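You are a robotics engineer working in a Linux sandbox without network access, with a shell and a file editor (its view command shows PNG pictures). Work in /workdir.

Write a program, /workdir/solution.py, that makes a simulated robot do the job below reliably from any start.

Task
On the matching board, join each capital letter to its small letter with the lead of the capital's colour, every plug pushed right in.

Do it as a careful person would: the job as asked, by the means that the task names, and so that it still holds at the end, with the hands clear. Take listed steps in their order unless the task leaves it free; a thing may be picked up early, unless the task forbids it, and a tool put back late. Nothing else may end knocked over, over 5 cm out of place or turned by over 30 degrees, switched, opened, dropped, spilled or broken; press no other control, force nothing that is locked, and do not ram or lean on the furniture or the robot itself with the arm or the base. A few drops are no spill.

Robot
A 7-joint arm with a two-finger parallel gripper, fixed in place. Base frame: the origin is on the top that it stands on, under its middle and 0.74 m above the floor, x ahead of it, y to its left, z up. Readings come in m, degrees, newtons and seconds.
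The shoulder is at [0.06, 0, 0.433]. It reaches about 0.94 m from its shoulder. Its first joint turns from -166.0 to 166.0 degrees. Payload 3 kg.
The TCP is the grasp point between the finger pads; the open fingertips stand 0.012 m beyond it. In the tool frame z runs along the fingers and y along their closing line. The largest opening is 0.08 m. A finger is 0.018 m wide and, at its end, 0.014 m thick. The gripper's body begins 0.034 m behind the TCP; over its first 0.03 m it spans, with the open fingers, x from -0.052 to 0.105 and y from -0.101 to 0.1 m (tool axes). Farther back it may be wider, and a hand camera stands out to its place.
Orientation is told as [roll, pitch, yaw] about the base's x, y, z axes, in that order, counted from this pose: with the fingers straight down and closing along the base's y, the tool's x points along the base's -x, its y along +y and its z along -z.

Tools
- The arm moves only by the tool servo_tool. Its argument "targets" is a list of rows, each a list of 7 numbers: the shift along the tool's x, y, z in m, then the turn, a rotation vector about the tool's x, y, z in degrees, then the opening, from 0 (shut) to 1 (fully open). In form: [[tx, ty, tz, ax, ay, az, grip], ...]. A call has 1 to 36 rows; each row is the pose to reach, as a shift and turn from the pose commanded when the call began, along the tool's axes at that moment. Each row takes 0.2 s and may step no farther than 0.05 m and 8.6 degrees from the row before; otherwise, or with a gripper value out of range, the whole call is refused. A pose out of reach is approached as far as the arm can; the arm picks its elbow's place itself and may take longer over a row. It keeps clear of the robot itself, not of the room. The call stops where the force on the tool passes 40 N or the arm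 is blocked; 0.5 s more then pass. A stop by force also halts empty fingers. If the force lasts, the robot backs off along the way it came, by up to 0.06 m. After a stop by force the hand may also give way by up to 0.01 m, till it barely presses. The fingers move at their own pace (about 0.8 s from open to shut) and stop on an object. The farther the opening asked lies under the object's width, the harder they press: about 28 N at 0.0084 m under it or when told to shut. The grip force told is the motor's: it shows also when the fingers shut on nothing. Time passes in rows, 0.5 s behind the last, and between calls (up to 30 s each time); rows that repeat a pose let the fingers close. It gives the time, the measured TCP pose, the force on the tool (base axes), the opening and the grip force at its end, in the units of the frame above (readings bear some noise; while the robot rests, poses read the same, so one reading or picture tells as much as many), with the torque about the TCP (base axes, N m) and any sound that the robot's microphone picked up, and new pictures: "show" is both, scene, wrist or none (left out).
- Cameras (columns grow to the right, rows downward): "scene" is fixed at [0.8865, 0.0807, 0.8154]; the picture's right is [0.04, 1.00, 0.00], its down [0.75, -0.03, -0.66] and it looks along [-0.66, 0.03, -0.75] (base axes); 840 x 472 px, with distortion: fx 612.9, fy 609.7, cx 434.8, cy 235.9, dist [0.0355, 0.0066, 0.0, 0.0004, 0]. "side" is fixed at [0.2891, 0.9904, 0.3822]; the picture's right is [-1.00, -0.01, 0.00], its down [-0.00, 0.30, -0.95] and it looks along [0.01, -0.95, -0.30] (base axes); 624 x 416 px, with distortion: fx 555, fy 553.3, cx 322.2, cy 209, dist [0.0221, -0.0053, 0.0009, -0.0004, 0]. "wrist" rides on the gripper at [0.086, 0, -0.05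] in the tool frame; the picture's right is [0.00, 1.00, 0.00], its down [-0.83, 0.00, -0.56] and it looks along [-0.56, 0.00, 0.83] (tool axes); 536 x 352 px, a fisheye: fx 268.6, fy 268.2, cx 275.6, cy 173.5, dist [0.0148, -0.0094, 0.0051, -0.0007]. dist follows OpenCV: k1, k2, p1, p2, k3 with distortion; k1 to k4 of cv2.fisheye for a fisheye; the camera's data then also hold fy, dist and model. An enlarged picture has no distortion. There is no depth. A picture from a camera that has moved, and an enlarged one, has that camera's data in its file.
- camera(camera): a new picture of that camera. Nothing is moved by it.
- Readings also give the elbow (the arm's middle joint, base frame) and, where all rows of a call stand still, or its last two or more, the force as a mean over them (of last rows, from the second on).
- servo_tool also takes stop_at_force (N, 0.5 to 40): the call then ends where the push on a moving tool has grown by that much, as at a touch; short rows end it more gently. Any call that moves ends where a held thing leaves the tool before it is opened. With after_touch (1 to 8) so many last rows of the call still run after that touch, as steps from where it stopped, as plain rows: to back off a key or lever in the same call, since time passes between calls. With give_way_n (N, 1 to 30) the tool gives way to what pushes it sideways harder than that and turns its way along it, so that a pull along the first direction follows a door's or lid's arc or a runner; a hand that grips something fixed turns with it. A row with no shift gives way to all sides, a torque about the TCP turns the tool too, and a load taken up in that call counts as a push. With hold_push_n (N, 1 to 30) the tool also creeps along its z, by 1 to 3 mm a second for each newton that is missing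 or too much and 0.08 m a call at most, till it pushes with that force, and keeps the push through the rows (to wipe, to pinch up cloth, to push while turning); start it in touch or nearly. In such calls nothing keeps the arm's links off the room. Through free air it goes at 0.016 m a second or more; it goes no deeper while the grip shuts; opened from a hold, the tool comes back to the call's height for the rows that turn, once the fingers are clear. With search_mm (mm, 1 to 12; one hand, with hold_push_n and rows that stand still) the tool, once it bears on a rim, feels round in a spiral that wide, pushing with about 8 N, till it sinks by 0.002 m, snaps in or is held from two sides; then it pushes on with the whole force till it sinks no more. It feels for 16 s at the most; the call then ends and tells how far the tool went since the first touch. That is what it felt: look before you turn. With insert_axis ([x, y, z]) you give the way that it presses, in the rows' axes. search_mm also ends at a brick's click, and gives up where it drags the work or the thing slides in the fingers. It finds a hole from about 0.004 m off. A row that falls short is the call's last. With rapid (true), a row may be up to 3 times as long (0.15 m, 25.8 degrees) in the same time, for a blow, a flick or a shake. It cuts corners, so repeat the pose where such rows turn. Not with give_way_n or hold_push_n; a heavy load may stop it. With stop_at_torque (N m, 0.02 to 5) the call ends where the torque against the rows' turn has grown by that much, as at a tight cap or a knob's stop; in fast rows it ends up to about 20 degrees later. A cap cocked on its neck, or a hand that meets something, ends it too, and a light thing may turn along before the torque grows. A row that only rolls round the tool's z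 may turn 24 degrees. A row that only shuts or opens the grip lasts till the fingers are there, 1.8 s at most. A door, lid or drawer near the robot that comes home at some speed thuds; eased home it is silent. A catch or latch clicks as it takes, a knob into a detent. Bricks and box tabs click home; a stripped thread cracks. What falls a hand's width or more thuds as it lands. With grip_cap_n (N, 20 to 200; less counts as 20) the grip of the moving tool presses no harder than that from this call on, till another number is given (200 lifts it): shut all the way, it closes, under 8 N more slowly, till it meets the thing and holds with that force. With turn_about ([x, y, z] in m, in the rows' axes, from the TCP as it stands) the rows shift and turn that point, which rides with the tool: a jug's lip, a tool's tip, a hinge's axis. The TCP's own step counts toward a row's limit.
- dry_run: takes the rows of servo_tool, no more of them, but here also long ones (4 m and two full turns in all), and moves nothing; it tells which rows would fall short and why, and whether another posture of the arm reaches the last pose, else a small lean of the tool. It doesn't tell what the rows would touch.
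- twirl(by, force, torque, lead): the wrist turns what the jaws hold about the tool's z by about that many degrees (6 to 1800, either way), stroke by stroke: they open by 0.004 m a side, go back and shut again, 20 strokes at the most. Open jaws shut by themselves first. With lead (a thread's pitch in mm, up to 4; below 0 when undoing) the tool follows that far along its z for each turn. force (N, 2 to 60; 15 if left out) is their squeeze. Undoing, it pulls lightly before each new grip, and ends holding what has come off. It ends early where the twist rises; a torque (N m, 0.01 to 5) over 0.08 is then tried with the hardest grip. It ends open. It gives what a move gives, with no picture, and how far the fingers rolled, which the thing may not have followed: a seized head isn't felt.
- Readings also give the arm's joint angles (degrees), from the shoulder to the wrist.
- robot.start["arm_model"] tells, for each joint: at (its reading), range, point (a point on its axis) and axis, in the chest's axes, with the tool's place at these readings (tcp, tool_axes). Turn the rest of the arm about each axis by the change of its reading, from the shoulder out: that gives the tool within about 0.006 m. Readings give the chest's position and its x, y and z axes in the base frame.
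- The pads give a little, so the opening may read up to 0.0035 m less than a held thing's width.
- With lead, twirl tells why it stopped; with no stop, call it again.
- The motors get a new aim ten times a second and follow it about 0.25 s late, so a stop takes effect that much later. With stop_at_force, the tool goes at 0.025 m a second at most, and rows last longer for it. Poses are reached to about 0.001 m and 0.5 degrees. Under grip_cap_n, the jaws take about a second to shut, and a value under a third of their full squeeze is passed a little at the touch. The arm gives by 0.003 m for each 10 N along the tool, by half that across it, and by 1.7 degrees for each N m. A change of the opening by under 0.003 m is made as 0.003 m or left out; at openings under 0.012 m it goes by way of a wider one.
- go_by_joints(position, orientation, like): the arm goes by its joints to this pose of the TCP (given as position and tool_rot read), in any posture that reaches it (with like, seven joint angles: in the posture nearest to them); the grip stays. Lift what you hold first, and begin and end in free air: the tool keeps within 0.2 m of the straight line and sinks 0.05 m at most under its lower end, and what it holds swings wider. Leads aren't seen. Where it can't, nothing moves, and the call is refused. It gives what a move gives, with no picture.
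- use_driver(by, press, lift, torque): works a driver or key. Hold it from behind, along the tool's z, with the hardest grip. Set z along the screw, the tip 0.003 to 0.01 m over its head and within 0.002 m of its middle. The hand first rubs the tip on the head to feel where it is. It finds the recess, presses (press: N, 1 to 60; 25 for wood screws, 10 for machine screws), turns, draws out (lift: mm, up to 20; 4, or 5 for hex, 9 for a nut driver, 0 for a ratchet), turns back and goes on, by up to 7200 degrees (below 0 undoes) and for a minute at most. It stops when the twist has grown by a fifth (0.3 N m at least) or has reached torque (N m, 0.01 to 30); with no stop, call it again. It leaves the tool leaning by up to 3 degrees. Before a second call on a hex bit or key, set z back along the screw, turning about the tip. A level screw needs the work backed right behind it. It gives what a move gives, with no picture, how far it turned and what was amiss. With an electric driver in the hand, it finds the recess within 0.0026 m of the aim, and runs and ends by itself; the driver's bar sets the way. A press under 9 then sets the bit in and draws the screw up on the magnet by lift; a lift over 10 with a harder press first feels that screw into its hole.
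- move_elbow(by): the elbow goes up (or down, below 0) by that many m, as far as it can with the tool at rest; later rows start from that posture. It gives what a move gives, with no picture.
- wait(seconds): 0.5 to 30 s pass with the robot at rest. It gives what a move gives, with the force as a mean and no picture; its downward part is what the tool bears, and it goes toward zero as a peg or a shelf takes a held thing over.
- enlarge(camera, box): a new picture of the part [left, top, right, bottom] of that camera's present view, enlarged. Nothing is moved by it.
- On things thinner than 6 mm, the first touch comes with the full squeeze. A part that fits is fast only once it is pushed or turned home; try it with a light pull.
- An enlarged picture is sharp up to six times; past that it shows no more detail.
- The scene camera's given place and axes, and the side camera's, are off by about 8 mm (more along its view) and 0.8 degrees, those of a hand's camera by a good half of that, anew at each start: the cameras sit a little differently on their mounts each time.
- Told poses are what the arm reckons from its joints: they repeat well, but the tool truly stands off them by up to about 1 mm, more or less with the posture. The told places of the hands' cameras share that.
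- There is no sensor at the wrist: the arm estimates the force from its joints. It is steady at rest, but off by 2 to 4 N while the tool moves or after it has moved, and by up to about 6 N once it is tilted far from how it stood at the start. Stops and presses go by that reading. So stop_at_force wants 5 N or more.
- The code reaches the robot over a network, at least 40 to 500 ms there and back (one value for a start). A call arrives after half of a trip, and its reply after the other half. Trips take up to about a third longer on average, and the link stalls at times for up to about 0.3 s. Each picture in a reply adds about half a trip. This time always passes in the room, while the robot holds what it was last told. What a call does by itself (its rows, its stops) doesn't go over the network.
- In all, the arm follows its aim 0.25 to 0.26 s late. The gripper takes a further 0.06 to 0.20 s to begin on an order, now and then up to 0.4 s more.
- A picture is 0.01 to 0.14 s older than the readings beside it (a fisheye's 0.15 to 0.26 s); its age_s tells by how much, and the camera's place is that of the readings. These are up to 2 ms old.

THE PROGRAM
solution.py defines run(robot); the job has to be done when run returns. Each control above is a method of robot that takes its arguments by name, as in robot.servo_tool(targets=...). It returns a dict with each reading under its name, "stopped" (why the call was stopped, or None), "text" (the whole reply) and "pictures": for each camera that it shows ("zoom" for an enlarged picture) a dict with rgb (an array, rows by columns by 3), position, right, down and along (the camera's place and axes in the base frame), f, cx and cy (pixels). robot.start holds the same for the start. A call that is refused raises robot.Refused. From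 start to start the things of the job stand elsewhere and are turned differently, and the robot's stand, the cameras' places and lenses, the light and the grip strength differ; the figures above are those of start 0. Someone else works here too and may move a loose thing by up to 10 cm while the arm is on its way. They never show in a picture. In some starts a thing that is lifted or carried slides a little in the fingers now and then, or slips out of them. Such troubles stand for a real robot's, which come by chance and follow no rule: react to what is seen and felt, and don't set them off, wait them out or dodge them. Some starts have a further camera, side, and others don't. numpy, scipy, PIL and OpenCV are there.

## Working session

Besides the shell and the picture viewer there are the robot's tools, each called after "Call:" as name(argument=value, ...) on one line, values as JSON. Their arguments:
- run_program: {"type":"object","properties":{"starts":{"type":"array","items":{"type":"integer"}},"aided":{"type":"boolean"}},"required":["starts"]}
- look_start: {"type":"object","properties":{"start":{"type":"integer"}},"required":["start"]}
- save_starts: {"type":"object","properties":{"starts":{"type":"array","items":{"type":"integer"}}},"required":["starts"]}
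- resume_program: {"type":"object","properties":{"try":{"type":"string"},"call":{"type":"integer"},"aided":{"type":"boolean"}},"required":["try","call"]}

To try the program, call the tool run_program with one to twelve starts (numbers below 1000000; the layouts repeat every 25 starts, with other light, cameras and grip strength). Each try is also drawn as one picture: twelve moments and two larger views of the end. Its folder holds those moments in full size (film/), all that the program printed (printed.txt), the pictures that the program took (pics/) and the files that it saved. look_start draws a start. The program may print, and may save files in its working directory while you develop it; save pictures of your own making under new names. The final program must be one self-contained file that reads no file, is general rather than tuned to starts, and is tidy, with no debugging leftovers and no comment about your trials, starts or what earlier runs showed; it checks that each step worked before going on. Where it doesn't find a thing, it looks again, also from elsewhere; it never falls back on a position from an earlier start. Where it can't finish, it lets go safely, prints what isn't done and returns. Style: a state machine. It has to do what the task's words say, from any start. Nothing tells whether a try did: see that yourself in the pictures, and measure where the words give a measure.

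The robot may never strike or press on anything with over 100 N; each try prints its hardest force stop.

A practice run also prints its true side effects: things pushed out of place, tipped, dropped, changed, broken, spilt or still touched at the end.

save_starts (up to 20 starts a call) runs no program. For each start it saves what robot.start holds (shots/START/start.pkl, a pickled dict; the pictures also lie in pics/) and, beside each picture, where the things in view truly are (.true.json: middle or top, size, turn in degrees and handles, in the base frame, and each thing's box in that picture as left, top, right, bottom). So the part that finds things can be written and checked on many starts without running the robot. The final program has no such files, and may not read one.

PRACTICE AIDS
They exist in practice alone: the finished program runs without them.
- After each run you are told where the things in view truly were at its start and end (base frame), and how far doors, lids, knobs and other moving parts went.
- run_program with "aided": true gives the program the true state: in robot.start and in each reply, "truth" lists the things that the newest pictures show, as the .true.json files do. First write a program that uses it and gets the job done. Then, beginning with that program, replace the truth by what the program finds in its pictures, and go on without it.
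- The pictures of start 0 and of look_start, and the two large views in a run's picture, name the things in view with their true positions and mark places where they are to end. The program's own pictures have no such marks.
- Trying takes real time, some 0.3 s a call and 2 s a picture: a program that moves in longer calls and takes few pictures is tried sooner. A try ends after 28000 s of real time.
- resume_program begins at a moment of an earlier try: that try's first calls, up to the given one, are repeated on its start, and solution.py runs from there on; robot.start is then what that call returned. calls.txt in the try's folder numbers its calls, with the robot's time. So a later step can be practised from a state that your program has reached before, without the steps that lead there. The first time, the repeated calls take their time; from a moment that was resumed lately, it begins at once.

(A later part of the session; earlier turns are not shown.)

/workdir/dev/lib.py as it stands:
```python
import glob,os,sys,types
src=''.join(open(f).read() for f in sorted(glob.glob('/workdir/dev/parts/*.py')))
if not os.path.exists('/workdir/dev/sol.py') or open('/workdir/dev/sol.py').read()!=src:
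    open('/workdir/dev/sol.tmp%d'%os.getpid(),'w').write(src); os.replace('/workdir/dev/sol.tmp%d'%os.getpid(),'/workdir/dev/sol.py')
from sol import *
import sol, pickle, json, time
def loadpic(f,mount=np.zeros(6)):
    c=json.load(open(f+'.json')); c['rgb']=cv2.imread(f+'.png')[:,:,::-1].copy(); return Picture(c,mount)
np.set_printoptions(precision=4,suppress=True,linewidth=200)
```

```bash
cd /workdir/dev; sed -n 1,380p parts/80_job.py
```

```text
# ----------------------------------------------------------------------------- the job

class Job:
    """The state machine.  Each state is a method that returns the next one, or None at the end.

    survey -> study -> overlook -> choose -> seek -> approach -> take -> lift -> carry -> align
    -> enter -> push -> release -> leave -> overlook ...  When no plug is left: inspect -> tidy -> finish.

    A plug that can't be taken the right way where it lies, or has slid in the fingers, is laid down
    elsewhere by relay.  A cord on the socket calls for sweep, a pin on the rim for withdraw, and a plug
    that stands out for press or pull_out.  What comes to nothing ends in let_go and a new look.
    """

    def __init__(self, robot):
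        self.arm = Arm(robot)
        self.room = self.palette = self.clutter = None
        self.origin = None                      # where the board stood at first
        self.capitals, self.smalls = [], []     # the sockets of each lead
        self.home = set()                       # the sockets whose plugs are right in
        self.overview, self.in_vain = [], 0
        self.lead = self.socket = None          # the plug in work
        self.nearby = None                      # what seek found
        self.grasp = self.held = None           # held is the plug in the tool's axes
        self.fit = False                        # whether it is held so that it can be plugged in
        self.slack = TAUT                       # how far it may be taken from its lead's other plug
        self.turn = 0.0                         # of the hand about the socket
        self.obstacle = None                    # a cord on the socket
        self.misses, self.presses, self.proud = 0, 0, 0.0
        self.snaps, self.pops = 0, 0            # heard before it was pushed in; heard and dealt with
        self.tries, self.tried = Counter(), [[] for _ in SOCKETS]

    def run(self):
        state = self.survey
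        while state is not None:
            state = state()

    @property
    def board(self):
        return self.room.board

    @property
    def anchor(self):
        return self.room.anchor(self.lead)

    def spent(self, what, limit):
        self.tries[what] += 1
        return self.tries[what] > limit

    # ---- looking

    def view(self, picture, lead=None):
        return picture, self.palette.mask(picture, self.lead if lead is None else lead)

    def tile(self, lead):
        return np.array([SOCKETS[self.capitals[lead]][0], TILE_V])

    def empty_sockets(self):
        return [k for k in range(len(SOCKETS)) if k not in self.room.seated]

    def track_board(self, picture):
        """Brings the board's pose up to date from a picture from above.  False if it doesn't show."""
        board = self.board
        if not self.palette.tiles_fit(picture, board, self.capitals):
            board = spot_board(picture)
            if board is None:
                return False
        for reach in (0.016, 0.004):
            sightings = sight_sockets(picture, board, self.empty_sockets(), reach)
            if sightings:
                board = fit_board(sightings, board, reach)
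        if not self.palette.tiles_fit(picture, board, self.capitals):
            return False
        self.room.board = board
        return True

    def spots(self, picture):
        """Where one picture seems to show loose plugs of the lead in work."""
        return [plug for plug in spot_plugs(*self.view(picture), self.lead, self.board, self.tile(self.lead))
                if not self.room.stands(plug, picture.place)]

    def look_closely(self, target, way, aimed=False):
        """The plugs and cords round a place, seen from either side of the plug that lies there; or None."""
        pictures = []
        for side in (-0.055, 0.055):
            if not self.arm.look_down(level(target) + side * np.cross(UP, way), 0.28, bearing(target)):
                return None
            pictures.append(self.arm.look(square(level(target), 0.14)))
            spots = [] if aimed or side > 0 else self.spots(pictures[0])
            if spots and not any(np.linalg.norm(plug.middle - target) < 0.06 and abs(plug.axis @ way) > 0.8 for plug in spots):
                return self.look_closely(spots[0].at(BARREL), spots[0].axis, aimed=True)
        nearby = Clutter(pictures, self.palette, self.board, Grid(target - 0.18, target + 0.18, 0.001))
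        for lead in range(len(self.capitals)):
            plugs = locate_plugs([self.view(picture, lead) for picture in pictures], lead, self.board, self.tile(lead))
            nearby.plugs += [plug for plug in plugs if not self.room.stands(plug)]
        return nearby

    def measure_held(self):
        """Measures how the plug sits in the fingers.  False if no plug is seen there."""
        guess = self.held.carried_by(self.arm.pose)
        side = self.arm.pose.axes[:, 1]
        picture = self.arm.look([guess.at(back) + side * off for back in (-0.007, 0.039) for off in (-0.01, 0.01)])
        plug = find_held(self.held.carried_by(self.arm.pose), self.arm.pose, self.view(picture))
        if plug is not None:
            self.held = plug.seen_from(self.arm.pose)
        return plug is not None

    # ---- states

    def survey(self):
        """Finds the table and, roughly, the board."""
        if self.spent('survey', 6):
            return self.finish
        middle = np.array([0.35, (0.0, 0.2, -0.2)[(self.tries['survey'] - 1) % 3], 0.0])
        self.arm.opening = WIDEST
        self.arm.look_down(middle, 0.55, bearing(middle))
        picture = self.arm.look(square(middle, 0.75))
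        board = spot_board(picture)
        if board is None:
            return self.survey
        self.room = Room(board, table_outline(picture))
        return self.study

    def study(self):
        """Calibrates the hand camera on the sockets, and reads the letters and their colours."""
        board, pictures, sightings = self.board, [], []
        for turn, lean, distance in ((-20, 34, 0.27), (80, 20, 0.27), (160, -10, 0.27), (160, -30, 0.22)):
            if self.arm.travel(viewpoint(board.place, distance, bearing(board.place) + turn, lean)):
                pictures.append(self.arm.look(board.at(square(np.zeros(3), np.append(BOARD_HALF + 0.02, 0.0)))))
                seen = sight_sockets(pictures[-1], board, range(len(SOCKETS)), 0.016)
                if len(seen) < 3:
                    return self.survey
                board = fit_board(seen, board, 0.03) if not sightings else board
                sightings += seen
        if len(pictures) < 3:
            return self.survey
        mount, board = calibrate(sightings, board)
        sightings = [s for picture in pictures for s in sight_sockets(picture, board, range(len(SOCKETS)), 0.003)]
        if len(sightings) < 6 * len(pictures):
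            return self.survey
        self.arm.mount, self.room.board = calibrate(sightings, board)
        self.capitals = read_row(pictures, self.board, [0, 1, 2, 3], LETTERS)
        self.smalls = read_row(pictures, self.board, [4, 5, 6, 7], LETTERS.lower())
        self.palette, self.origin = Palette(pictures, self.board, self.capitals), self.board
        return self.overlook

    def overlook(self):
        """Looks at the board and both sides of it from high up; after a look in vain, from elsewhere."""
        if self.in_vain > 12:
            return self.finish
        aside = (0.0, -0.2, 0.2)[self.in_vain % 3]
        middle = np.array([max(self.board.place[0], 0.3) + 0.03, self.board.place[1] * 0.8 + aside, 0.0])
        self.arm.opening = 0.014
        self.arm.look_down(middle, 0.52, bearing(middle) / 2)
        self.overview = [self.arm.look(square(level(self.board.place) + [0.02, side * 0.19, 0.0], 0.35)) for side in (-1, 1)]
        if not any(map(self.track_board, self.overview)) and not self.track_board(self.arm.look(square(middle, 0.5))):
            self.in_vain += 1
            return self.overlook
        self.clutter = Clutter(self.overview, self.palette, self.board, Grid(*self.room.table, 0.0015))
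        return self.choose

    def choose(self):
        """Takes the next plug in work: the capitals first, and a lead that lies on top before one that lies under it.

        Of the leads that are plugged at one end, the last one laid lies on top.
        """
        seated, tries = self.room.seated, {index: self.tries['seek', index] for index in range(len(SOCKETS))}
        capitals = [(self.capitals.index(index), index) for index in (3, 2, 0, 1) if index not in seated and tries[index] < MOST_TRIES]
        smalls = [(lead, self.smalls[lead]) for lead in reversed(seated.values())
                  if self.smalls[lead] not in seated and tries[self.smalls[lead]] < MOST_TRIES]
        if capitals:
            costs = [0.25 * rank + 0.5 * max(tries[index] - 1, 0) + best_trail(self.room, self.clutter, lead, index)[0]
                     + 3.0 * any(self.clutter.lies_under(lead, other) for other, _ in capitals if other != lead)
                     for rank, (lead, index) in enumerate(capitals)]
        else:
            costs = [rank + 1.1 * max(tries[index] - 3, 0) for rank, (_, index) in enumerate(smalls)]
        if not costs:
            return self.tidy if self.tries['tidy'] else self.inspect
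        self.lead, self.socket = (capitals or smalls)[np.argmin(costs)]
        return self.seek

    def seek(self):
        """Finds a loose plug of the lead, and if that lies badly the other one too; failing that, the lead's cord."""
        self.tries['seek', self.socket] += 1
        self.arm.opening = WIDEST
        spots = [(plug.middle, plug.axis) for picture in self.overview for plug in self.spots(picture)]
        visited, found, best = [], 0, (np.inf, None)
        for rank, (place, way) in enumerate(spots + self.clutter.cords(self.lead)[::6]):
            if best[0] < DIRECT or len(visited) == 3 or found > (self.anchor is None and rank < len(spots)):
                break
            if all(np.linalg.norm(place - other) > 0.08 for other in visited):
                visited.append(place)
                nearby = self.look_closely(place - 0.02 * way, way)
                if nearby is not None and (nearby.plugs_of(self.lead) or not spots or self.in_vain):
                    found += len(nearby.plugs_of(self.lead))
                    best = min(best, (self.best_grasp(nearby)[0], nearby), key=lambda entry: entry[0])
        self.nearby = best[1]
        self.in_vain = self.in_vain + 1 if self.nearby is None else 0
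        return self.overlook if self.nearby is None else self.approach

    def best_grasp(self, nearby):
        """The best grasp in reach, with its cost before it and the way there after it."""
        arm, best = self.arm, (np.inf, None, None)
        for grasp in grasps(self.room, nearby, self.lead, self.socket, self.tried[self.socket])[:60]:
            if grasp.cost > best[0]:
                break
            path, ease = arm.route([lifted(arm.pose, 0.22)], [lifted(grasp.approach[0], 0.22), *grasp.approach])
            if path is not None and grasp.cost + 2.0 * (1.0 - ease) ** 2 < best[0]:
                best = grasp.cost + 2.0 * (1.0 - ease) ** 2, grasp, path
        return best

    def approach(self):
        """Brings the open fingers over the lead."""
        arm = self.arm
        _, grasp, path = self.best_grasp(self.nearby)
        if grasp is None:
            return self.overlook
        self.tried[self.socket].append(grasp.pose)
        arrived = arm.take(path) and arm.follow(grasp.approach[:1], step=0.02, rest=2)
        self.grasp = self.confirm(grasp) if arrived else None
        if self.grasp is None:
            return self.back_off
        arm.grip(grasp.opening)
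        return self.take if arm.feel(self.grasp.approach[1:2]) else self.back_off

    def confirm(self, grasp):
        """The grasp corrected by a last look from just above it, or None if the lead is no longer there."""
        arm, plug, hover = self.arm, grasp.plug, self.arm.pose
        area = square(plug.middle, 0.035)
        views = [self.view(arm.look(area))]
        if grasp.by_cord:
            return grasp if views[0][0].sample(plug.middle + lattice(*[(-0.002, 0, 0.002)] * 2, 0)[None], views[0][1]).max() > 0.5 else None
        side = hover.axes[:, 1] * np.sign(hover.axes[:, 1] @ heading(bearing(hover.place)))
        aside = hover.shifted(0.035 * side)
        if self.room.clearance(aside.at(np.concatenate([BODY, finger_points(WIDEST)]))) > 0.005:
            arm.follow([aside], step=0.02, rest=2)
            views.append(self.view(arm.look(area)))
        seen, met = fit_plug(plug, views, doubt=lambda p: [(p.middle[2] - plug.middle[2]) / 0.002, (p.dip - plug.dip) / 4])
        if met < 0.5 or np.linalg.norm(seen.middle - plug.middle) > 0.006:
            return None
        spin = turned(np.radians(azimuth(seen.axis) - azimuth(plug.axis)) * UP)
        place = level(seen.middle) + spin @ (grasp.pose.place - level(plug.middle))
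        grasp = replace(grasp, pose=Frame(place, spin @ grasp.pose.axes), plug=seen)
        arm.follow(grasp.approach[:1], step=0.02, rest=0)
        return grasp

    def take(self):
        """Lowers the fingers round the lead, shuts them and lifts it a little."""
        arm, grasp = self.arm, self.grasp
        if not self.descend(grasp.pose):
            return self.back_off
        arm.grip(0.0)
        if not (self.holding() and arm.gap < 0.0085 if grasp.by_cord else self.holds_barrel()):
            return self.let_go
        self.held = grasp.plug.seen_from(arm.pose)
        self.held.middle[1], self.held.axis = 0.0, unit(self.held.axis * [1, 0, 1])
        arm.feel([arm.pose.shifted(0.025 * UP)], 15.0)
        self.fit = (not grasp.by_cord and self.held.axis[0] > 0 and self.measure_held()
                    and grip_angle(self.held) > least_angle(self.socket) - PIVOT / 2
                    and np.linalg.norm(self.held.at(GRIP_BACK) - gripped(self.lead).at(GRIP_BACK)) < 0.006)
        return self.lift

    def descend(self, pose):
        """Lowers the fingers to a pose at the table.  False if something thicker than a cord is in the way."""
        arm = self.arm
        if not arm.feel([pose.shifted(0.005 * UP)]) and arm.pose.place[2] > pose.place[2] + 0.006:
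            return False
        arm.settle(pose.shifted(0.005 * UP), 0.0007)
        if not arm.feel([pose.shifted(-0.0025 * UP)], 5.0, 0.0012):
            arm.follow([arm.pose.shifted(0.0004 * UP)])
        return arm.pose.place[2] < pose.place[2] + 0.0052

    def holding(self):
        return self.arm.gap > 0.0008

    def holds_barrel(self):
        return 0.009 < self.arm.gap < 0.0135

    def aloft(self, pose):
        """The pose at the height that the lead is carried at, or None if that is out of its reach.

        A loose lead hangs free.  A plugged one is kept nearly straight, or it would loop over the back of the hand.
        """
        anchor = self.anchor
        if anchor is None:
            return lifted(pose, HANG_HEIGHT)
        for _ in range(2):
            out = np.linalg.norm(level(pose.place - anchor))
            height = anchor[2] + np.sqrt(max(self.slack ** 2 - out ** 2, 0.07 ** 2))
            pose = lifted(replace(pose, place=level(pose.place, height)))
        return pose if np.linalg.norm(level(pose.place - anchor)) < self.slack + 0.01 else None

    def way_up(self):
        """The best way to raise the lead, in two legs.  It rises over the rest of it, to peel that off and not drag it."""
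        arm, pose, anchor = self.arm, self.arm.pose, self.anchor
        if anchor is not None:
            over = anchor + unit(level(pose.place - anchor)) * min(np.linalg.norm(level(pose.place - anchor)), 0.64 * self.slack)
            first, heights = level(pose.place, 0.15), ()
        else:
            over = self.clutter.held_down_at(self.lead, self.board, self.grasp.plug)
            first, heights = pose.place + min(0.3, 0.04 / np.linalg.norm(over - pose.place)) * level(over - pose.place) + 0.05 * UP, (0.15, 0.33)
        hand = np.concatenate([BODY, finger_points(2 * PLUG_RADIUS)])
        turns = [pose.axes, *[pointed(pose.axes, heading(bearing(over) + 180.0, dip)) for dip in (90.0, 65.0, 45.0, 30.0)]]
        best = np.inf, [Frame(first, pose.axes)], []
        for roll, axes in product((0.0, -70.0, 70.0), turns):
            axes = axes @ turned([0.0, 0.0, np.radians(roll)])
            rise = [*[lifted(Frame(level(over, height), axes)) for height in heights], self.aloft(Frame(over, axes))]
            if not all(rise):
                continue
            cost = abs(roll) / 200 + max(np.linalg.norm(level(step.place - over)) for step in rise[:2]) / (0.03 if anchor is None else 0.3)
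            path, ease = arm.route([Frame(first, pose.axes)], rise) if cost < best[0] else (None, 0.0)
            if path is not None:
                hands = np.array([step.at(hand) for step in Path([pose, *path], 0.03, 15.0).at(np.arange(1.0, 16.0))])
                cost += 3.0 * (1.0 - ease) ** 2 + 6.0 * (min(self.room.clearance(hands), hands[..., 2].min()) < 0.003)
                best = min(best, (cost, path, rise[1:]), key=lambda way: way[0])
        return best[1:]

    def lift(self):
        """Raises the lead clear of the table; a plugged one no farther than it comes easily."""
        arm, anchor = self.arm, self.anchor
        self.slack = self.grasp.slack
        path, rise = self.way_up()
        arm.raise_elbow()
        if anchor is None:
            if arm.take(path, 0.015) and rise:
                arm.follow(rise, 0.015)
        elif not arm.feel(path, 7.0):
            self.slack = min(max(np.linalg.norm(arm.pose.place - anchor) - 0.03, 0.17), self.slack)
        if not self.holding():
            return self.let_go
        return self.carry if self.fit else self.relay

    def way_to_socket(self, turn, trail):
        """The poses from high over the socket down to the first look at it; a loose end is laid along the trail."""
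        hover, anchor = upright(self.held, self.board, self.socket, turn, HOVER), self.anchor
        if anchor is not None:
            outward = unit(level(hover.axes[:, 0]))
            return [self.aloft(replace(hover, place=(anchor + hover.place) / 2 + 0.06 * outward)),
                    hover.shifted(0.06 * outward + 0.04 * UP), hover.shifted(0.04 * outward), hover]
        poses = []
        for distance, height in ((0.3, HANG_HEIGHT), (0.29, 0.3), (0.18, 0.245), (0.08, 0.19)):
            place = level(hover.place + distance * trail, height)
            yaw = wrap(yaw_of(hover) - bearing(place) - 180.0)
            pose = Frame(place, turned(-np.radians(max(yaw - 10.0, 0.0)) * UP) @ hover.axes)
            poses.append(lifted(pose.shifted(unit(level(pose.axes[:, 0])) * 0.07 * min(distance / 0.29, 1.0))))
        return [*poses, hover]

    def carry(self):
        """Brings the plug upright over its socket."""
        arm, best = self.arm, (np.inf, None, None, None)
        trail = best_trail(self.room, self.clutter, self.lead, self.socket)[1] if self.anchor is None else None
        for cost, turn in insertion_turns(self.room, self.held, self.socket):
            down = self.way_to_socket(turn, trail)
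            if cost < best[0] and all(down):
                path, ease = arm.route([], [*down, upright(self.held, self.board, self.socket, turn, -PIN)], self.aloft)
                if path is not None and cost + 2.0 * (1.0 - ease) ** 2 < best[0]:
                    best = cost + 2.0 * (1.0 - ease) ** 2, turn, path, down
        _, turn, path, down = best
        if path is None:
            return self.relay
        arrived = arm.take(path, step=0.025) and self.holds_barrel() and arm.follow(down[1:], step=0.025, rest=2)
        self.turn, self.misses = turn, 0
        return self.align if arrived and self.holds_barrel() else self.relay

    def over_socket(self, height):
        return upright(self.held, self.board, self.socket, self.turn, height)

    def tip_height(self):
        return self.board.local(self.arm.pose.at(self.held.tip))[2]

    def toward_hand(self):
        return self.board.axes @ heading(self.turn - 90.0)

    def align(self):
        """Measures socket and plug with the same camera, and sets the pin just over the hole.

        The plug comes in level from the front, so that its barrel pushes hanging cords aside, not down.
        """
        arm, index = self.arm, self.socket
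        high = arm.look(self.board.at(SOCKETS[index] + lattice((-0.085, 0.085), (-0.015, 0.06), 0.0)))
```

```bash
cd /workdir/dev; sed -n 381,700p parts/80_job.py; cat debug.py lim.py mk.sh resume.py ed.py brief.sh
```

```text
        if not self.palette.tiles_fit(high, self.board, self.capitals):
            return self.regain_board
        sightings = sight_sockets(high, self.board, self.empty_sockets(), 0.006)
        sightings = sightings or sight_sockets(high, self.board, self.empty_sockets(), 0.016)
        self.room.board = fit_board(sightings, self.board, 0.005)
        if arm.sounds['pop'] > self.pops and self.anchor is not None and not self.spent(('pop', self.socket), 1):
            return self.check_anchor
        if not self.measure_held() or not self.has_room():
            return self.relay
        front = self.over_socket(0.007).shifted(0.025 * self.toward_hand())
        view = self.over_socket(0.007 + 0.0016 * max(46.0 - grip_angle(straightened(self.held, index)), 0.0))
        if not arm.feel([front.shifted(0.045 * UP), front, self.over_socket(0.007), view]):
            return self.relay
        arm.follow([arm.pose])
        low = arm.look(square(self.board.socket(index), 0.025))
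        self.room.board = fit_board(sightings + sight_sockets(low, self.board, [index], 0.004), self.board, 0.005)
        leads = [lead for lead, capital in enumerate(self.capitals) if capital != index]
        self.obstacle = cord_on_socket(self.board, index, [(picture, [self.palette.mask(picture, lead) for lead in leads])
                                                           for picture in (high, low)])
        return self.enter if self.obstacle is None or self.spent(('sweep', index), 4) else self.sweep

    def check_anchor(self):
        """After the sound of a plug coming out: if it was this lead's, the plug in the hand goes there instead."""
        index = next(k for k, lead in self.room.seated.items() if lead == self.lead)
        if not is_empty(self.board, index, self.view(self.look_at_socket(index))):
            return self.align
        self.pops += 1
        self.home.discard(index)
        del self.room.seated[index]
        self.socket = self.capitals[self.lead]
        self.arm.follow([self.aloft(self.arm.pose)], step=0.015)
        return self.carry

    def sweep(self):
        """Pushes a cord off the socket with the pin, as far as there is room; every second time to the other side."""
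        arm, (place, way) = self.arm, self.obstacle
        if self.tries['sweep', self.socket] % 2 == 0:
            way = -way
        hand = np.concatenate([BODY, finger_points(2 * PLUG_RADIUS)])
        start = self.over_socket(0.0006).shifted(place - 0.007 * way)
        ends = [start.shifted(length * way) for length in np.arange(0.015, 0.041, 0.005)]
        end = next((pose for pose in reversed(ends) if self.room.clearance(pose.at(hand)) > 0.002), ends[0])
        if arm.feel([start.shifted(0.011 * UP), start.shifted(0.003 * UP)]):
            arm.settle(start, 0.0004)
            arm.feel([end], 8.0, 0.003)
        arm.feel([arm.pose.shifted(0.025 * UP)], 15.0)
        arm.follow([self.over_socket(HOVER)], step=0.015, rest=2)
        return self.align if self.holds_barrel() else self.relay

    def has_room(self):
        return self.turn in [turn for _, turn in insertion_turns(self.room, self.held, self.socket)]

    def regain_board(self):
        """Looks for the board from higher up, with the plug in the hand."""
        arm = self.arm
        if self.spent(('regain', self.socket), 4):
            return self.relay
        pose = self.aloft(replace(arm.pose, axes=hand_axes(yaw_of(arm.pose), 0.0)))
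        if pose is None or not arm.follow([arm.pose.shifted(0.05 * UP), pose], step=0.025, rest=2):
            return self.relay
        return self.carry if self.track_board(arm.look(square(self.board.place, 0.26))) else self.relay

    def enter(self):
        """Lets the pin down into the hole; where it meets the rim instead, it is tried a little to one side."""
        arm = self.arm
        if not self.measure_held() or not self.has_room() or self.misses == len(PROBES):
            return self.relay
        aside = self.toward_hand() * PROBES[self.misses]
        arm.settle(self.over_socket(0.003).shifted(aside), 0.00025)
        if not arm.feel([self.over_socket(-0.0045).shifted(aside)], 5.0, 0.0008) and self.tip_height() < -0.0009:
            arm.feel([self.over_socket(-0.0055).shifted(aside)], 10.0, 0.0008)
        return self.push if self.tip_height() < -0.0023 else self.withdraw

    def withdraw(self):
        self.misses += 1
        self.arm.follow([self.arm.pose.shifted((0.012 - self.tip_height()) * UP)], step=0.005, rest=2)
        return self.enter

    def bear_down(self, depth, force):
        """Pushes straight down until the force or the depth is reached, and eases off.  True if a plug snapped in."""
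        arm, snaps = self.arm, self.arm.sounds['snap']
        goal = arm.pose.shifted(-depth * self.board.axes[:, 2])
        if arm.feel([goal], force, 0.002):
            arm.follow([arm.pose.shifted(arm.pose.place - goal.place)])
        return arm.sounds['snap'] > snaps

    def push(self):
        """Pushes the plug in, as far as the fingers' hold on its barrel allows; one that is aslant is first set straight."""
        arm, straight = self.arm, straightened(self.held, self.socket)
        if np.linalg.norm(self.held.tip - straight.tip) > 0.0005:
            arm.feel([arm.pose.shifted(arm.pose.axes @ (self.held.tip - straight.tip) - 0.002 * UP)], 14.0, 0.001)
            self.held = straight
        self.snaps = arm.sounds['snap']
        self.proud = 0.0 if self.bear_down(self.tip_height() + PIN + 0.007, 18.0) else 0.006
        self.presses = 0
        return self.release if self.tip_height() < -0.0055 else self.withdraw

    def over_rim(self, height):
        """The pose in which the fingers' lowest corners are this high over the barrel of a plug that is home."""
        axes = self.over_socket(0.0).axes
        return Frame(self.board.socket(self.socket) + (BARREL + height) * self.board.axes[:, 2] - axes @ CORNER, axes)

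    def release(self):
        """Opens the fingers, raises them beside the cord and sees how far in the plug is."""
        index = self.socket
        self.arm.grip(0.024)
        self.arm.follow([self.over_rim(0.008)], step=0.004, rest=2)
        picture = self.look_at_socket(index)
        seen = standing_height(self.board, index, self.view(picture))
        self.proud = self.proud if seen is None else max(seen, 0.0)
        if self.proud > HOME:
            masks = [self.palette.mask(picture, lead) for lead in range(len(self.capitals)) if lead != self.lead]
            pinched = seen is not None and not self.tries['inspect', index] and cord_under(self.board, index, picture, masks)
            if self.presses < 3 and not (pinched and self.tries['pull', index] < 2):
                return self.press
            if not self.spent(('pull', index), 4):
                self.obstacle = (np.zeros(3), -self.toward_hand()) if pinched else None
                return self.pull_out
        else:
            self.home.add(index)
        self.room.seated[index] = self.lead
        return self.leave

    def look_at_socket(self, index):
        return self.arm.look(self.board.socket(index) + lattice((-0.015, 0.015), (-0.015, 0.015), (-0.004, 0.05)))

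    def press(self):
        """Shuts the fingers on the cord's sleeve, so that they bear on the barrel's rim, and presses the plug home."""
        self.presses += 1
        self.arm.settle(self.over_rim(self.proud + 0.002), 0.0006)
        self.arm.grip(0.0)
        if self.arm.gap < 0.002:
            self.arm.grip(0.024)
            return self.leave
        snapped = self.bear_down(self.proud + 0.016, 35.0)
        self.proud = 0.0 if snapped else (self.arm.pose.place - self.over_rim(0.0015).place)[2]
        return self.release

    def pull_out(self):
        """Takes a plug that won't go home by its barrel, and draws it out for a new start."""
        arm, self.held, self.misses = self.arm, gripped(self.lead), 0
        arm.settle(self.over_socket(self.proud - PIN), 0.0006)
        arm.grip(0.0)
        low, pops = arm.pose, arm.sounds['pop']
        drawn = arm.feel([self.over_socket(0.012)], 30.0, 0.002)
        self.pops += arm.sounds['pop'] - pops
        stuck = arm.sounds['snap'] > self.snaps and arm.sounds['pop'] == pops      # then the board has come up with it
        if stuck or not (drawn and self.holds_barrel() and self.measure_held()):
            arm.feel([low], 15.0, 0.002)
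            return self.release
        if self.obstacle is not None:
            return self.sweep
        arm.follow([self.over_socket(HOVER)], step=0.015, rest=2)
        return self.align

    def leave(self):
        """Draws the open fingers back from the plug."""
        arm, self.held = self.arm, None
        arm.feel([arm.pose.shifted(-0.03 * arm.pose.axes[:, 2])], 15.0)
        arm.follow([arm.pose.shifted(-0.06 * arm.pose.axes[:, 2])], step=0.02, rest=0)
        return self.overlook

    def berths(self, ahead):
        """Good places (cost, middle, way) for the plug, which lies this far ahead of the fingers; best first.

        Where it has been tried before is a poor place.
        """
        known = self.room, self.clutter, self.lead, self.socket, self.grasp.plug.middle
        reach = np.sqrt(max(self.slack ** 2 - (BOARD_HEIGHT + BARREL + RELIEF) ** 2, 0.01)) - 0.015 + ahead
        return sorted(((cost + sum(2.0 * max(1 - np.linalg.norm(middle - pose.place) / 0.15, 0) for pose in self.tried[self.socket]), middle, way)
                       for cost, middle, way in (free_berths(*known) if self.anchor is None else tethered_berths(*known, reach))),
                      key=lambda berth: berth[0])

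    def relay(self):
        """Lays the lead down where there is room to take its plug the right way."""
        arm, held, anchor = self.arm, self.held, self.anchor
        if not self.holding():
            return self.let_go
        hand = np.concatenate([BODY, finger_points(0.03)])
        lean = np.clip(grip_angle(held) * np.sign(held.axis[0]), -30.0, PICK_LEAN)
        steps = [(0.05, 0.16)] if anchor is not None else [(0.29, 0.3), (0.14, 0.14)]
        ahead = 0.05 if self.grasp.by_cord else 0.005
        up, best = [top for top in [self.aloft(arm.pose)] if top and top.place[2] > arm.pose.place[2] + 0.05], (np.inf, None, None)
        for cost, middle, way in self.berths(ahead)[:200]:
            if cost > best[0]:
                break
            yaw = azimuth(way) + (180.0 if held.axis[0] > 0 else 0.0)
            pose = pinch(middle - ahead * way, yaw, lean, 0.0)
            high = [lifted(Frame(level(pose.place - back * way, height), hand_axes(yaw, min(lean, 20.0)))) for back, height in steps]
            down = [self.aloft(high[0]), *high, pose.shifted(0.05 * UP - 0.03 * way), pose.shifted(0.02 * UP), pose]
            if all(down) and min(self.room.clearance(low.at(hand)) for low in down[-3:]) > 0.005:
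                path, ease = arm.route(up, down, self.aloft)
                if path is not None and cost + 3.0 * (1.0 - ease) ** 2 < best[0]:
                    best = cost + 3.0 * (1.0 - ease) ** 2, path, down
        _, path, down = best
        if path is not None and arm.take(path, 0.025) and self.holding() and arm.follow(down[1:-2], 0.025):
            if arm.feel(down[-2:-1], 12.0):
                arm.feel(down[-1:], 6.0, 0.003)
            return self.let_go
        if anchor is None and self.holding() and not self.spent(('unwind', self.socket), 2) and arm.unwind(HANG_HEIGHT + 0.06):
            return self.relay
        return self.set_down

    def set_down(self):
        """Takes what the hand still holds back to where it lay, or else straight down, till it touches something."""
        arm, down = self.arm, self.grasp.approach
        if self.holding() and arm.pose.place[2] > 0.06:
            path, _ = arm.route([], [lifted(down[0], 0.2), *down])
            if path is not None and arm.take(path, 0.025):
                arm.feel(down, 8.0)
        for _ in range(3):
            if self.holding() and arm.pose.place[2] > 0.03:
                arm.feel([replace(arm.pose, place=level(arm.pose.place, 0.02))], 6.0)
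        return self.let_go

    def let_go(self):
        self.arm.grip(max(self.arm.gap + 0.012, 0.02))
        self.held = None
        return self.back_off

    def back_off(self):
        """Takes the empty hand up out of the way."""
        self.arm.feel([clear_of(self.arm.pose)], 20.0)
        return self.overlook

    def inspect(self):
        """Looks at the plugs from the front.  One that is gone is sought again; if one was heard to come loose,
        those that seem to stand out are pressed again."""
        seated = self.room.seated
        heights, empty = {index: [] for index in seated}, Counter()
        self.arm.opening = WIDEST
        for turn in (-25.0, 25.0):
            doubted = [index for index in seated if min(heights[index], default=1.0) > HOME]
            if doubted and self.arm.travel(viewpoint(self.board.place, 0.3, azimuth(self.board.axes[:, 1]) + turn, -16.0)):
                for index in doubted:
                    view = self.view(self.look_at_socket(index), seated[index])
                    height = standing_height(self.board, index, view)
                    heights[index] += [] if height is None else [height]
                    empty[index] += is_empty(self.board, index, view)
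        for index in sorted(seated, key=lambda k: -empty[k]):
            loosened = self.arm.sounds['pop'] > self.pops
            gone = empty[index] > (0 if loosened else 1)
            if (gone or loosened and min(heights[index], default=1.0) > HOME) and not self.spent(('inspect', index), 2):
                self.home.discard(index)
                self.lead, self.socket = seated.pop(index), index
                self.pops += gone and loosened
                return self.overlook if gone else self.revisit
        return self.tidy

    def revisit(self):
        """Brings the open fingers back to a plug that may stand out."""
        self.presses, self.proud = 0, 0.006
        if self.reach_seated():
            return self.release
        self.room.seated[self.socket] = self.lead
        return self.leave

    def reach_seated(self):
        """Brings the open fingers to either side of the cord of the plug in the socket in work.  False if they don't get there."""
        arm, self.held = self.arm, gripped(self.lead)
        arm.opening = 0.024
        for _, self.turn in insertion_turns(self.room, self.held, self.socket)[:1]:
            self.grasp = Grasp(self.over_socket(-PIN), arm.opening, 0.0, self.held, False, TAUT)
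            pose = self.over_rim(0.012)
            return arm.travel(pose.shifted(-0.12 * pose.axes[:, 2])) and arm.feel([pose], 12.0)
        return False

    def tidy(self):
        """Where a lead's loop rests on the robot's base plate, draws the board a little away from that by a plug."""
        arm, board, seated = self.arm, self.board, self.room.seated
        loops = [loop_at_stand(board, sockets, [self.view(picture, lead) for picture in self.overview])
                 for lead, sockets in enumerate(zip(self.capitals, self.smalls)) if self.home.issuperset(sockets)]
        if all(gap > 0.01 for _, gap in loops) or self.spent('tidy', 3):
            return self.finish
        if not board.near(self.origin, 0.05, 30.0):
            self.origin = board
        handles = self.home.intersection(self.smalls) if self.tries['tidy'] == 1 else [self.socket]
        pull = best_pull(board, self.origin, handles, [place for place, _ in loops])
        if pull is None:
            return self.finish
        self.socket, way = pull
        self.lead = seated.pop(self.socket)
        if self.reach_seated():
            arm.settle(self.over_socket(-PIN), 0.0006)
            arm.grip(0.0)
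            before = arm.pose
            if self.holds_barrel():
                arm.feel([before.shifted(way)], 15.0, 0.003)
            self.room.board = dragged(board, self.socket, level(arm.pose.place - before.place))
            arm.grip(0.024)
            arm.follow([arm.pose.shifted(0.012 * UP)], step=0.004)
        seated[self.socket] = self.lead
        return self.leave

    def finish(self):
        """Takes the hand clear and tells what isn't done."""
        self.arm.opening = WIDEST
        self.arm.follow([lifted(self.arm.pose, TRAVEL_HEIGHT + 0.1)])
        if not self.capitals:
            print('Not done: the matching board was not found.')
        for lead, sockets in enumerate(zip(self.capitals, self.smalls)):
            for letter, index in zip((LETTERS[lead], LETTERS[lead].lower()), sockets):
                if index not in self.home:
                    print(f'Not done: no plug is pushed home at {letter}.')


def run(robot):
    Job(robot).run()


# ---- development only
import pickle as _pk, time as _t, traceback as _tb, sys as _sys
np.set_printoptions(precision=4, suppress=True, linewidth=200)
_LOG = []
import builtins as _b
_OUT = []
def print(*a, **k):
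    line = ' '.join(map(str, a)); _OUT.append(line)
    if line.startswith(('Not done', 'real', 'Traceback', 'LIMIT')): _b.print(line)
NAMES = ['pink', 'yellow', 'green', 'blue']
LIMIT = 1200
STOP = lambda job: False
class _Spy:
    def __init__(s, robot):
        s._r = robot; s.n = 0; s.truth = None; s.clock = 0; s.last = None
    def __getattr__(s, name):
        v = getattr(s._r, name)
        if name in ('start', 'Refused'): return v
        def call(**kw):
            s.n += 1
            r = v(**kw)
            s.clock = r.get('clock', s.clock); s.truth = r.get('truth')
            if name == 'enlarge': s.last = r
            else:
                x = []
                if r['stopped'] and not (_J.now == 'take' and kw.get('stop_at_force') == 5.0): x.append('STOP ' + r['stopped'][15:70].replace('the force on the tool changed by', 'dF'))
                if r.get('heard'): x.append('heard %s' % r['heard'])
                if name == 'servo_tool' and 'out of reach' in r['text']: x.append('SHORT ' + r['text'][r['text'].index('out of reach') + 43:].split('\n')[0][:40] + str(r['joint angles']))
                if name == 'go_by_joints': x.append('JUMP')
                if x: print('     #%d' % s.n, *x, r['position'], 'F', r['wrist_force'])
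            return r
        return call
def _wrap(cls, name, after):
    f = getattr(cls, name)
    def g(self, *a, **k):
        r = f(self, *a, **k); after(self, r, *a, **k); return r
    setattr(cls, name, g)
def _pl(p): return '(%s %s az%.0f dip%.0f)' % (NAMES[p.lead][0], p.middle.round(3), azimuth(p.axis), p.dip)
def _ang(h): return np.degrees(np.arctan2(h.axis[2], h.axis[0]))
def _true(j, point):
    T = [t for t in j.arm.robot.truth or [] if t['name'] == NAMES[j.lead] + ' plug']
    return min(T, key=lambda t: np.linalg.norm(point - t['centre'])) if T else None
def _look(arm, pic, pts):
    who = _sys._getframe(2).f_code.co_name
    _LOG.append(dict(n=arm.robot.n, who=who, pic={k: v for k, v in arm.robot.last['pictures']['zoom'].items() if k != 'rgb'}, truth=arm.robot.last.get('truth'),
                     state=_J.now, lead=_J.lead, socket=_J.socket, held=_J.held and (_J.held.middle.copy(), _J.held.axis.copy()), mount=arm.mount.copy(),
                     board=_J.room and (_J.board.place, _J.board.axes), seated=_J.room and dict(_J.room.seated), reading=arm.reply['position'], angles=arm.angles))
_wrap(Arm, 'look', _look)
_wrap(Job, 'look_closely', lambda j, r, *a, **k: r and not k and print('     near', *map(_pl, r.plugs_of(j.lead)), '+%d' % (len(r.plugs) - len(r.plugs_of(j.lead)))))
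def _conf(j, r, g):
    print('     grasp cost %.1f yaw %.0f lean %.0f open %.3f%s' % (g.cost, yaw_of(g.pose), np.degrees(np.arcsin(g.pose.axes[2, 0])), g.opening, ' CORD' * g.by_cord), '->', r and _pl(r.plug), np.round(np.degrees(j.arm.angles)).astype(int))
_wrap(Job, 'confirm', _conf)
def _desc(j, r, p):
    if not r or abs(j.arm.pose.place[2] - p.place[2]) > 0.0015: print('     descend', r, 'dz %.4f' % (j.arm.pose.place[2] - p.place[2]))
_wrap(Job, 'descend', _desc)
def _held(j, r):
    p = j.held.carried_by(j.arm.pose); t = _true(j, p.middle)
    print('     held %s a%.1f grip%s tilt %.1f true %s gap %s' % (r, _ang(j.held), np.round(j.held.at(GRIP_BACK) * 1000, 1), 90 - p.dip, t and t['tilt'], j.arm.gap))
_wrap(Job, 'measure_held', _held)
_sh = standing_height
def standing_height(board, index, view):
    r = _sh(board, index, view)
    T = [t for t in _J.arm.robot.truth or [] if t['name'].endswith('plug') and np.linalg.norm(t['centre'] - board.socket(index)) < 0.03]
    print('     stands', r if r is None else round(r * 1000, 2), 'ABCDcadb'[index], T and T[0]['centre'])
    return r
_cu = cord_under
def cord_under(*a):
    r = _cu(*a)
    if r: print('     pinched')
    return r
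_bp = best_pull
def best_pull(board, origin, sockets, loops):
    r = _bp(board, origin, sockets, loops)
    print('     pull', r, 'gaps', np.round(1000 * box_gap(np.array(loops)[:, :2], STAND_MIDDLE[:2], STAND_HALF[:2])), 'board', board.place[:2], '%.0f' % azimuth(board.axes[:, 0]))
    return r
_bt = best_trail
def best_trail(*a):
    r = _bt(*a)
    if _J.now == 'carry': print('     trail az%.0f c%.1f' % (azimuth(r[1]), r[0]))
    return r
def _run(self):
    global _J
    _J = self; state = self.survey; t0 = _t.time()
    _LOG.append(dict(who='start', n=0, start={k: v for k, v in self.arm.robot.start.items() if k != 'truth'}))
    self.now = 'start'
    if globals().get('RESUME'): state = RESUME(self)
    while state is not None:
        self.now = state.__name__
        if self.now not in ('choose', 'overlook'): print('#%d t%.0f %s' % (self.arm.robot.n, self.arm.robot.clock, self.now), '' if self.lead is None or self.now != 'seek' else '%s>%s' % (NAMES[self.lead], 'ABCDcadb'[self.socket]))
        _LOG.append(dict(n=self.arm.robot.n, who='state', state=self.now, job=_pk.dumps(_plain({k: v for k, v in self.__dict__.items() if k not in ('arm', 'clutter', 'nearby', 'overview')})), arm=(self.arm.mount, self.arm.bias, self.arm.opening),
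                         angles=self.arm.angles, pose=(self.arm.pose.place, self.arm.pose.axes), clutter=_cl(self.clutter), nearby=_cl(self.nearby)))
        try: state = state()
        except Exception:
            print(_tb.format_exc()); break
        if self.now == 'study' and self.palette: print('     board', self.board.place, '%.1f' % azimuth(self.board.axes[:, 0]), 'table', self.room.table.ravel())
        if self.now == 'choose':
            u = [NAMES[a][0] + '<' + NAMES[b][0] for a in range(4) for b in range(4) if a != b and self.clutter.lies_under(a, b)]
            if u: print('     under', *u)
        if self.now == 'align' and self.obstacle is not None: print('     cord at', *[np.round(v @ self.board.axes, 4)[:2] for v in self.obstacle])
        if self.now == 'carry' and state == self.align: print('     turn', self.turn, np.round(np.degrees(self.arm.angles)).astype(int))
        if self.now == 'relay': print('     laid', np.round(self.arm.pose.place, 3), 'yaw %.0f' % yaw_of(self.arm.pose))
        if self.now in ('enter', 'push') and self.held: print('     tip', np.round(1000 * (self.board.local(self.arm.pose.at(self.held.tip)) - SOCKETS[self.socket]), 1))
        if self.arm.robot.clock > LIMIT or STOP(self): print('LIMIT'); break
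    print('real %.0f' % (_t.time() - t0), 't%.0f' % self.arm.robot.clock, 'home', sorted(self.home), ' '.join('%s%s:%d' % (*k, v) for k, v in self.tries.items() if v > 1 and isinstance(k, tuple)))
    _LOG.append(dict(n=self.arm.robot.n, who='end', truth=self.arm.robot.truth))
    _pk.dump(_LOG, open('log.pkl', 'wb'))
    open('trace.txt', 'w').write('\n'.join(_OUT) + '\n')
def _cl(c): return c and dict(grid=(c.grid.low, c.grid.step, c.grid.x.shape), leads=[np.packbits(m) for m in c.leads], plugs=_plain(c.plugs))
def _plain(o):
    if isinstance(o, (Frame, Plug, Room, Palette, Grasp)): return ('obj', type(o).__name__, _plain(o.__dict__))
    if isinstance(o, Counter): return o
    if isinstance(o, dict): return {k: _plain(v) for k, v in o.items()}
    if isinstance(o, list): return [_plain(v) for v in o]
    return o
Job.run = _run
def run(robot):
    Job(_Spy(robot)).run()
LIMIT = 1800
STOP = lambda j: j.tries['seek', j.socket] > 5 or j.tries['regrip', j.socket] > 4
#!/bin/sh
cd /workdir/dev; cat parts/*.py debug.py $@ > ../solution.py; python3 -m pyflakes ../solution.py 2>/dev/null; python3 -c "
import sys; sys.path.insert(0,'..'); import solution"


# ---- development only: go on from a logged state.  Needs FROM = (run, call)
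def _unplain(o):
    if isinstance(o, tuple) and len(o) == 3 and isinstance(o[0], str) and o[0] == 'obj':
        x = object.__new__(globals()[o[1]]); x.__dict__.update(_unplain(o[2])); return x
    if isinstance(o, Counter): return o
    if isinstance(o, dict): return {k: _unplain(v) for k, v in o.items()}
    if isinstance(o, list): return [_unplain(v) for v in o]
    return o
def _uncl(d):
    if not d: return None
    c = object.__new__(Clutter); low, step, shape = d['grid']
    c.grid = Grid(low, low + (np.array(shape) - 0.5) * step, step)
    c.leads = [np.unpackbits(m)[:shape[0] * shape[1]].reshape(shape).astype(bool) for m in d['leads']]; c.plugs = _unplain(d['plugs'])
    return c
def run(robot):
    global RESUME
    name, call = FROM[:2]
    log = _pk.load(open('/workdir/runs/%s/log.pkl' % name, 'rb'))
    first = next((e['start'] for e in log if e['who'] == 'start'), None) or _pk.load(open('/workdir/shots/%s/start.pkl' % name.split('start')[1], 'rb'))
    e = [e for e in log if e['who'] == 'state' and e['n'] == call and (len(FROM) < 3 or e['state'] == FROM[2])][-1]
    now = {k: v for k, v in robot.start.items() if k != 'pictures'}
    if 'joint angles' not in now: now = {k: v for k, v in robot.wait(seconds=0.5).items() if k != 'pictures'}; call += 1
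    robot.start.update(first); robot.start.update({k: v for k, v in now.items() if not k.startswith('chest')})
    spy = _Spy(robot); spy.n = call; spy.clock = now['clock']; spy.truth = now.get('truth')
    job = Job(spy)
    job.__dict__.update(_unplain(_pk.loads(e['job'])))
    job.arm.mount, job.arm.bias, job.arm.opening = e['arm']; job.arm.note(robot.start)
    job.clutter, job.nearby = _uncl(e['clutter']), _uncl(e['nearby'])
    if len(job.tried) != 8 or not all(isinstance(t, list) for t in job.tried): job.tried = [[] for _ in SOCKETS]
    if job.grasp is not None and not hasattr(job.grasp, 'slack'): job.grasp.slack = TAUT
    if job.origin is None and job.room: job.origin = job.board
    RESUME = lambda j: (globals().get('PREP') or (lambda j: None))(j) or getattr(j, e['state'])
    job.run()
def sub(f, a, b, n=1):
    f = f if '/' in f or f == 'debug.py' else 'parts/' + f
    s = open(f).read()
    assert s.count(a) >= 1, (f, a)
    assert n == 0 or s.count(a) == n, (f, a, s.count(a))
    open(f, 'w').write(s.replace(a, b))
def between(f, a, b, new):
    f = 'parts/' + f
    s = open(f).read(); i = s.index(a); j = s.index(b, i) if b else len(s)
    open(f, 'w').write(s[:i] + new + s[j:])
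J, P = '80_job.py', '70_plan.py'
#!/bin/sh
# one line a plug
for r in "$@"; do echo "== $r"; python3 - $r <<'PY'
import re,sys
out=[]
for l in open('/workdir/runs/%s/trace.txt'%sys.argv[1]):
    l=l.rstrip(); s=l.strip()
    m=re.match(r'#(\d+) t(\d+) (\w+) ?(.*)',l)
    if m:
        st=m.group(3)
        if st=='seek': out.append('\n#%s t%s %s:'%(m.group(1),m.group(2),m.group(4)))
        elif st not in('grasp','approach','take','carry','align','enter','push','release','leave','survey','study'): out.append('[#%s %s]'%(m.group(1),st.upper()))
    elif s.startswith('near'): out.append('n%d'%s.count('('))
    elif s.startswith('grasp cost'):
        w=s.split(); out.append('g%s/l%s%s%s'%(w[2],w[6],'/CORD'*('CORD' in s),'/NONE'*('None' in s)))
    elif s.startswith('held'):
        w=s.split(); m=re.search(r'tilt (\S+) true (\S+)',s); out.append(w[2]+('' if w[1]=='True' else '(unseen)'))
    elif s.startswith('laid'): out.append(re.sub(r' +',' ',s[5:]))
    elif s.startswith('trail'): out.append(s.split()[1])
    elif s.startswith('turn'): out.append('T'+s.split()[1])
    elif s.startswith('stands'): out.append('st'+s.split()[1])
    elif s.startswith(('tip','under')): pass
    elif s.startswith('#'):
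        h=re.search(r'heard ([a-z, ]+)',s)
        if h: out.append('<%s>'%h.group(1).strip())
        if 'SHORT' in s: out.append('SHORT'+s.split()[0])
        if 'JUMP' in s: out.append('JUMP')
        if 'STOP' in s and 'dF' not in s: out.append('!!'+s[:70])
    else: out.append('{'+s[:110]+'}')
print(' '.join(out))
PY
done
```

```bash
cd /workdir/dev; cp -r parts parts_029; cat t45.py; echo ------; cat t47.py; echo ------; cat t48.py; echo -----; cat heldset.py; echo ----; cat pics.py
```

```text
from heldset import *
import sys
for run in sys.argv[1:]:
    L=load(run,('study','survey'))
    groups=[]
    for e in L:
        if e['who']=='survey': groups.append([])
        else: groups[-1].append(e)
    for g in groups[:3]:
        board=Board(*g[0]['board']); pics=[]; S=[]; out=[]; mount=np.zeros(6)
        for e in g:
            p=e['picture']; p.remount(mount)
            b0=board
            s0=len(sight_sockets(p,board,range(8),0.016))
            pics.append(p); S+=sight_sockets(p,board,range(8),0.016)
            if len(S)<3: break
            if len(pics)==1: board=fit_board(S,board,0.03)
            S=[s for q in pics for s in sight_sockets(q,board,range(8),0.016)]
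            mount,board=calibrate(S,board)
            out.append('%d/%d'%(s0,len(sight_sockets(p,board,range(8),0.003))))
        S=[s for q in pics for s in sight_sockets(q,board,range(8),0.003)]
        print(run,out,len(S),np.round(mount[:3]*1000,1),np.round(np.degrees(mount[3:]),2),board.place, S and np.abs(sighting_errors(S,board)).max().round(2))
------
# winding of the cord about the fingers along planned lift+carry of plugged leads
from heldset import *
import sys
def fake(arm,rec):
    def follow(poses,step=0.04,rest=1,**g):
        p=Path([arm.pose,*poses],0.03,8.0)
        for q in p.at(np.arange(1.0,p.steps+1)):
            a=arm.joints.solve(arm.angles,q)
            if a is None: return False
            arm.angles,arm.pose=a,q; rec.append(q)
        return True
    def up(): arm.angles=arm.joints.elbow_up(arm.angles)
    arm.follow=follow; arm.raise_elbow=up; arm.reply=dict(arm.reply,finger_gap=0.011)
def wind(rec,anchor):
    d=unit(np.array([p.local(anchor) for p in rec]))
    return np.degrees(np.unwrap(np.arctan2(d[:,1],-d[:,0]))),np.degrees(np.arccos(d[:,2]))
if __name__=='__main__':
  for run in sys.argv[1:]:
    for e,j,rest in states(run):
        if e['state']=='lift' and j.anchor is not None and j.fit:
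            rec=[j.arm.pose]; fake(j.arm,rec); j.lift(); k=len(rec); nxt=j.carry()
            phi,th=wind(rec,j.anchor); idx=np.linspace(0,len(rec)-1,11).astype(int)
            print(run[2:3]+run[9:],'ABCDcadb'[j.socket],'%4d'%e['n'],nxt.__name__[:3],' '.join('%4.0f/%-3.0f'%(phi[i],th[i]) for i in idx))
------
from heldset import *
import sys
ims=[]
for arg in sys.argv[1:]:
    run,a,b=arg.split(':')
    for e in load(run,('overlook','<listcomp>')):
        if int(a)<=e['n']<=int(b) and e['state']=='overlook':
            p=e['picture']; B=Board(*e['board']); job=e['job']; S=spot_board(p)
            T=[t for t in e['truth'] or [] if 'board' in t['name']]
            print(run,e['n'],'model',B.place[:2],'%.0f'%azimuth(B.axes[:,0]),job['palette'].tiles_fit(p,B,job['capitals']),'spot',S and (S.place[:2],round(azimuth(S.axes[:,0])),job['palette'].tiles_fit(p,S,job['capitals'])),T and (T[0].get('centre'),T[0].get('yaw')))
            ims.append(np.ascontiguousarray((S or B).face(p,[0,0],[0.2,0.15],0.001)[:300,:400,::-1].astype(np.uint8)))
cols=3
while len(ims)%cols: ims.append(ims[0]*0)
cv2.imwrite('/workdir/v/a.jpg',np.vstack([np.hstack(ims[k:k+cols]) for k in range(0,len(ims),cols)]),[1,88])
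-----
from lib import *
import glob,os
names=['pink','yellow','green','blue']
def hand_of(pic):
    A=Rotation.from_matrix(np.column_stack([pic['right'],pic['down'],pic['along']])).as_matrix()@EYE.axes.T
    return Frame(np.array(pic['position'])-A@EYE.place,A)
def unplain(o):
    if isinstance(o,tuple) and len(o)==3 and isinstance(o[0],str) and o[0]=='obj':
        x=object.__new__(getattr(sol,o[1])); x.__dict__.update(unplain(o[2])); return x
    if isinstance(o,Counter): return o
    if isinstance(o,dict): return {k:unplain(v) for k,v in o.items()}
    if isinstance(o,list): return [unplain(v) for v in o]
    return o
def load(run,who=('measure_held',)):
    L=pickle.load(open('/workdir/runs/%s/log.pkl'%run,'rb'))
    fs=sorted(glob.glob('/workdir/runs/%s/pics/*_zoom.png'%run),key=lambda f:int(os.path.basename(f).split('_')[0]))
    fs=iter(fs); out=[]; job=None
    for e in L:
        if e['who']=='state': job=e['job']
        if 'pic' not in e: continue
        f=next(fs)
        if who is None or e['who'] in who:
            e=dict(e,file=f,job=unplain(pickle.loads(job)),hand=hand_of(e['pic']))
            e['picture']=Picture(dict(e['pic'],rgb=cv2.imread(f)[:,:,::-1].copy()),e['mount']); out.append(e)
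    return out
def true_plug(e,p):
    T=[t for t in e['truth'] or [] if t['name']==names[e['lead']]+' plug']
    return min(T,key=lambda t:np.linalg.norm(p.at(0.012)-t['centre'])) if T else None
def uncl(d):
    if not d: return None
    c = object.__new__(Clutter); low, step, shape = d['grid']
    c.grid = Grid(low, low + (np.array(shape) - 0.5) * step, step)
    c.leads = [np.unpackbits(m)[:shape[0] * shape[1]].reshape(shape).astype(bool) for m in d['leads']]; c.plugs = unplain(d['plugs'])
    return c
class FakeRobot:
    def __init__(s,start): s.start=start
def states(run):
    L=pickle.load(open('/workdir/runs/%s/log.pkl'%run,'rb'))
    start=next(e['start'] for e in L if e['who']=='start')
    for k,e in enumerate(L):
        if e['who']!='state': continue
        j=Job(FakeRobot(start)); j.__dict__.update(unplain(pickle.loads(e['job'])))
        j.arm.mount,j.arm.bias,j.arm.opening=e['arm']; j.arm.angles=e['angles']; j.arm.pose=Frame(*e['pose'])
        j.clutter,j.nearby=uncl(e['clutter']),uncl(e['nearby'])
        if len(j.tried) != 8 or not all(isinstance(t, list) for t in j.tried): j.tried = [[] for _ in SOCKETS]
        if j.grasp is not None and not hasattr(j.grasp, 'slack'): j.grasp.slack = TAUT
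        yield e,j,L[k+1:]
----
# pics.py cols height run:from-to[:who,who] ...
from heldset import *
import sys
cols,h=int(sys.argv[1]),int(sys.argv[2]); ims=[]; cache={}
for a in sys.argv[3:]:
    run,rng,*who=a.split(':'); lo,hi=map(int,(rng.split('-')*2)[:2])
    L=cache.get(run) or cache.setdefault(run,pickle.load(open('/workdir/runs/%s/log.pkl'%run,'rb')))
    fs=sorted(glob.glob('/workdir/runs/%s/pics/*_zoom.png'%run),key=lambda f:int(os.path.basename(f).split('_')[0]))
    P=[e for e in L if 'pic' in e]
    for e,f in zip(P,fs[-len(P):]):
        if lo<=e['n']<=hi and (not who or e['who'] in who[0].split(',')):
            im=cv2.imread(f); im=cv2.resize(im,(h,h),interpolation=cv2.INTER_AREA)
            cv2.putText(im,'%s #%d %s'%(run.split('start')[1],e['n'],e['who']),(3,13),0,0.45,(0,0,255),1); ims.append(im)
while len(ims)%cols: ims.append(ims[0]*0)
cv2.imwrite('/workdir/v/a.jpg',np.vstack([np.hstack(ims[k:k+cols]) for k in range(0,len(ims),cols)]),[1,88])
```

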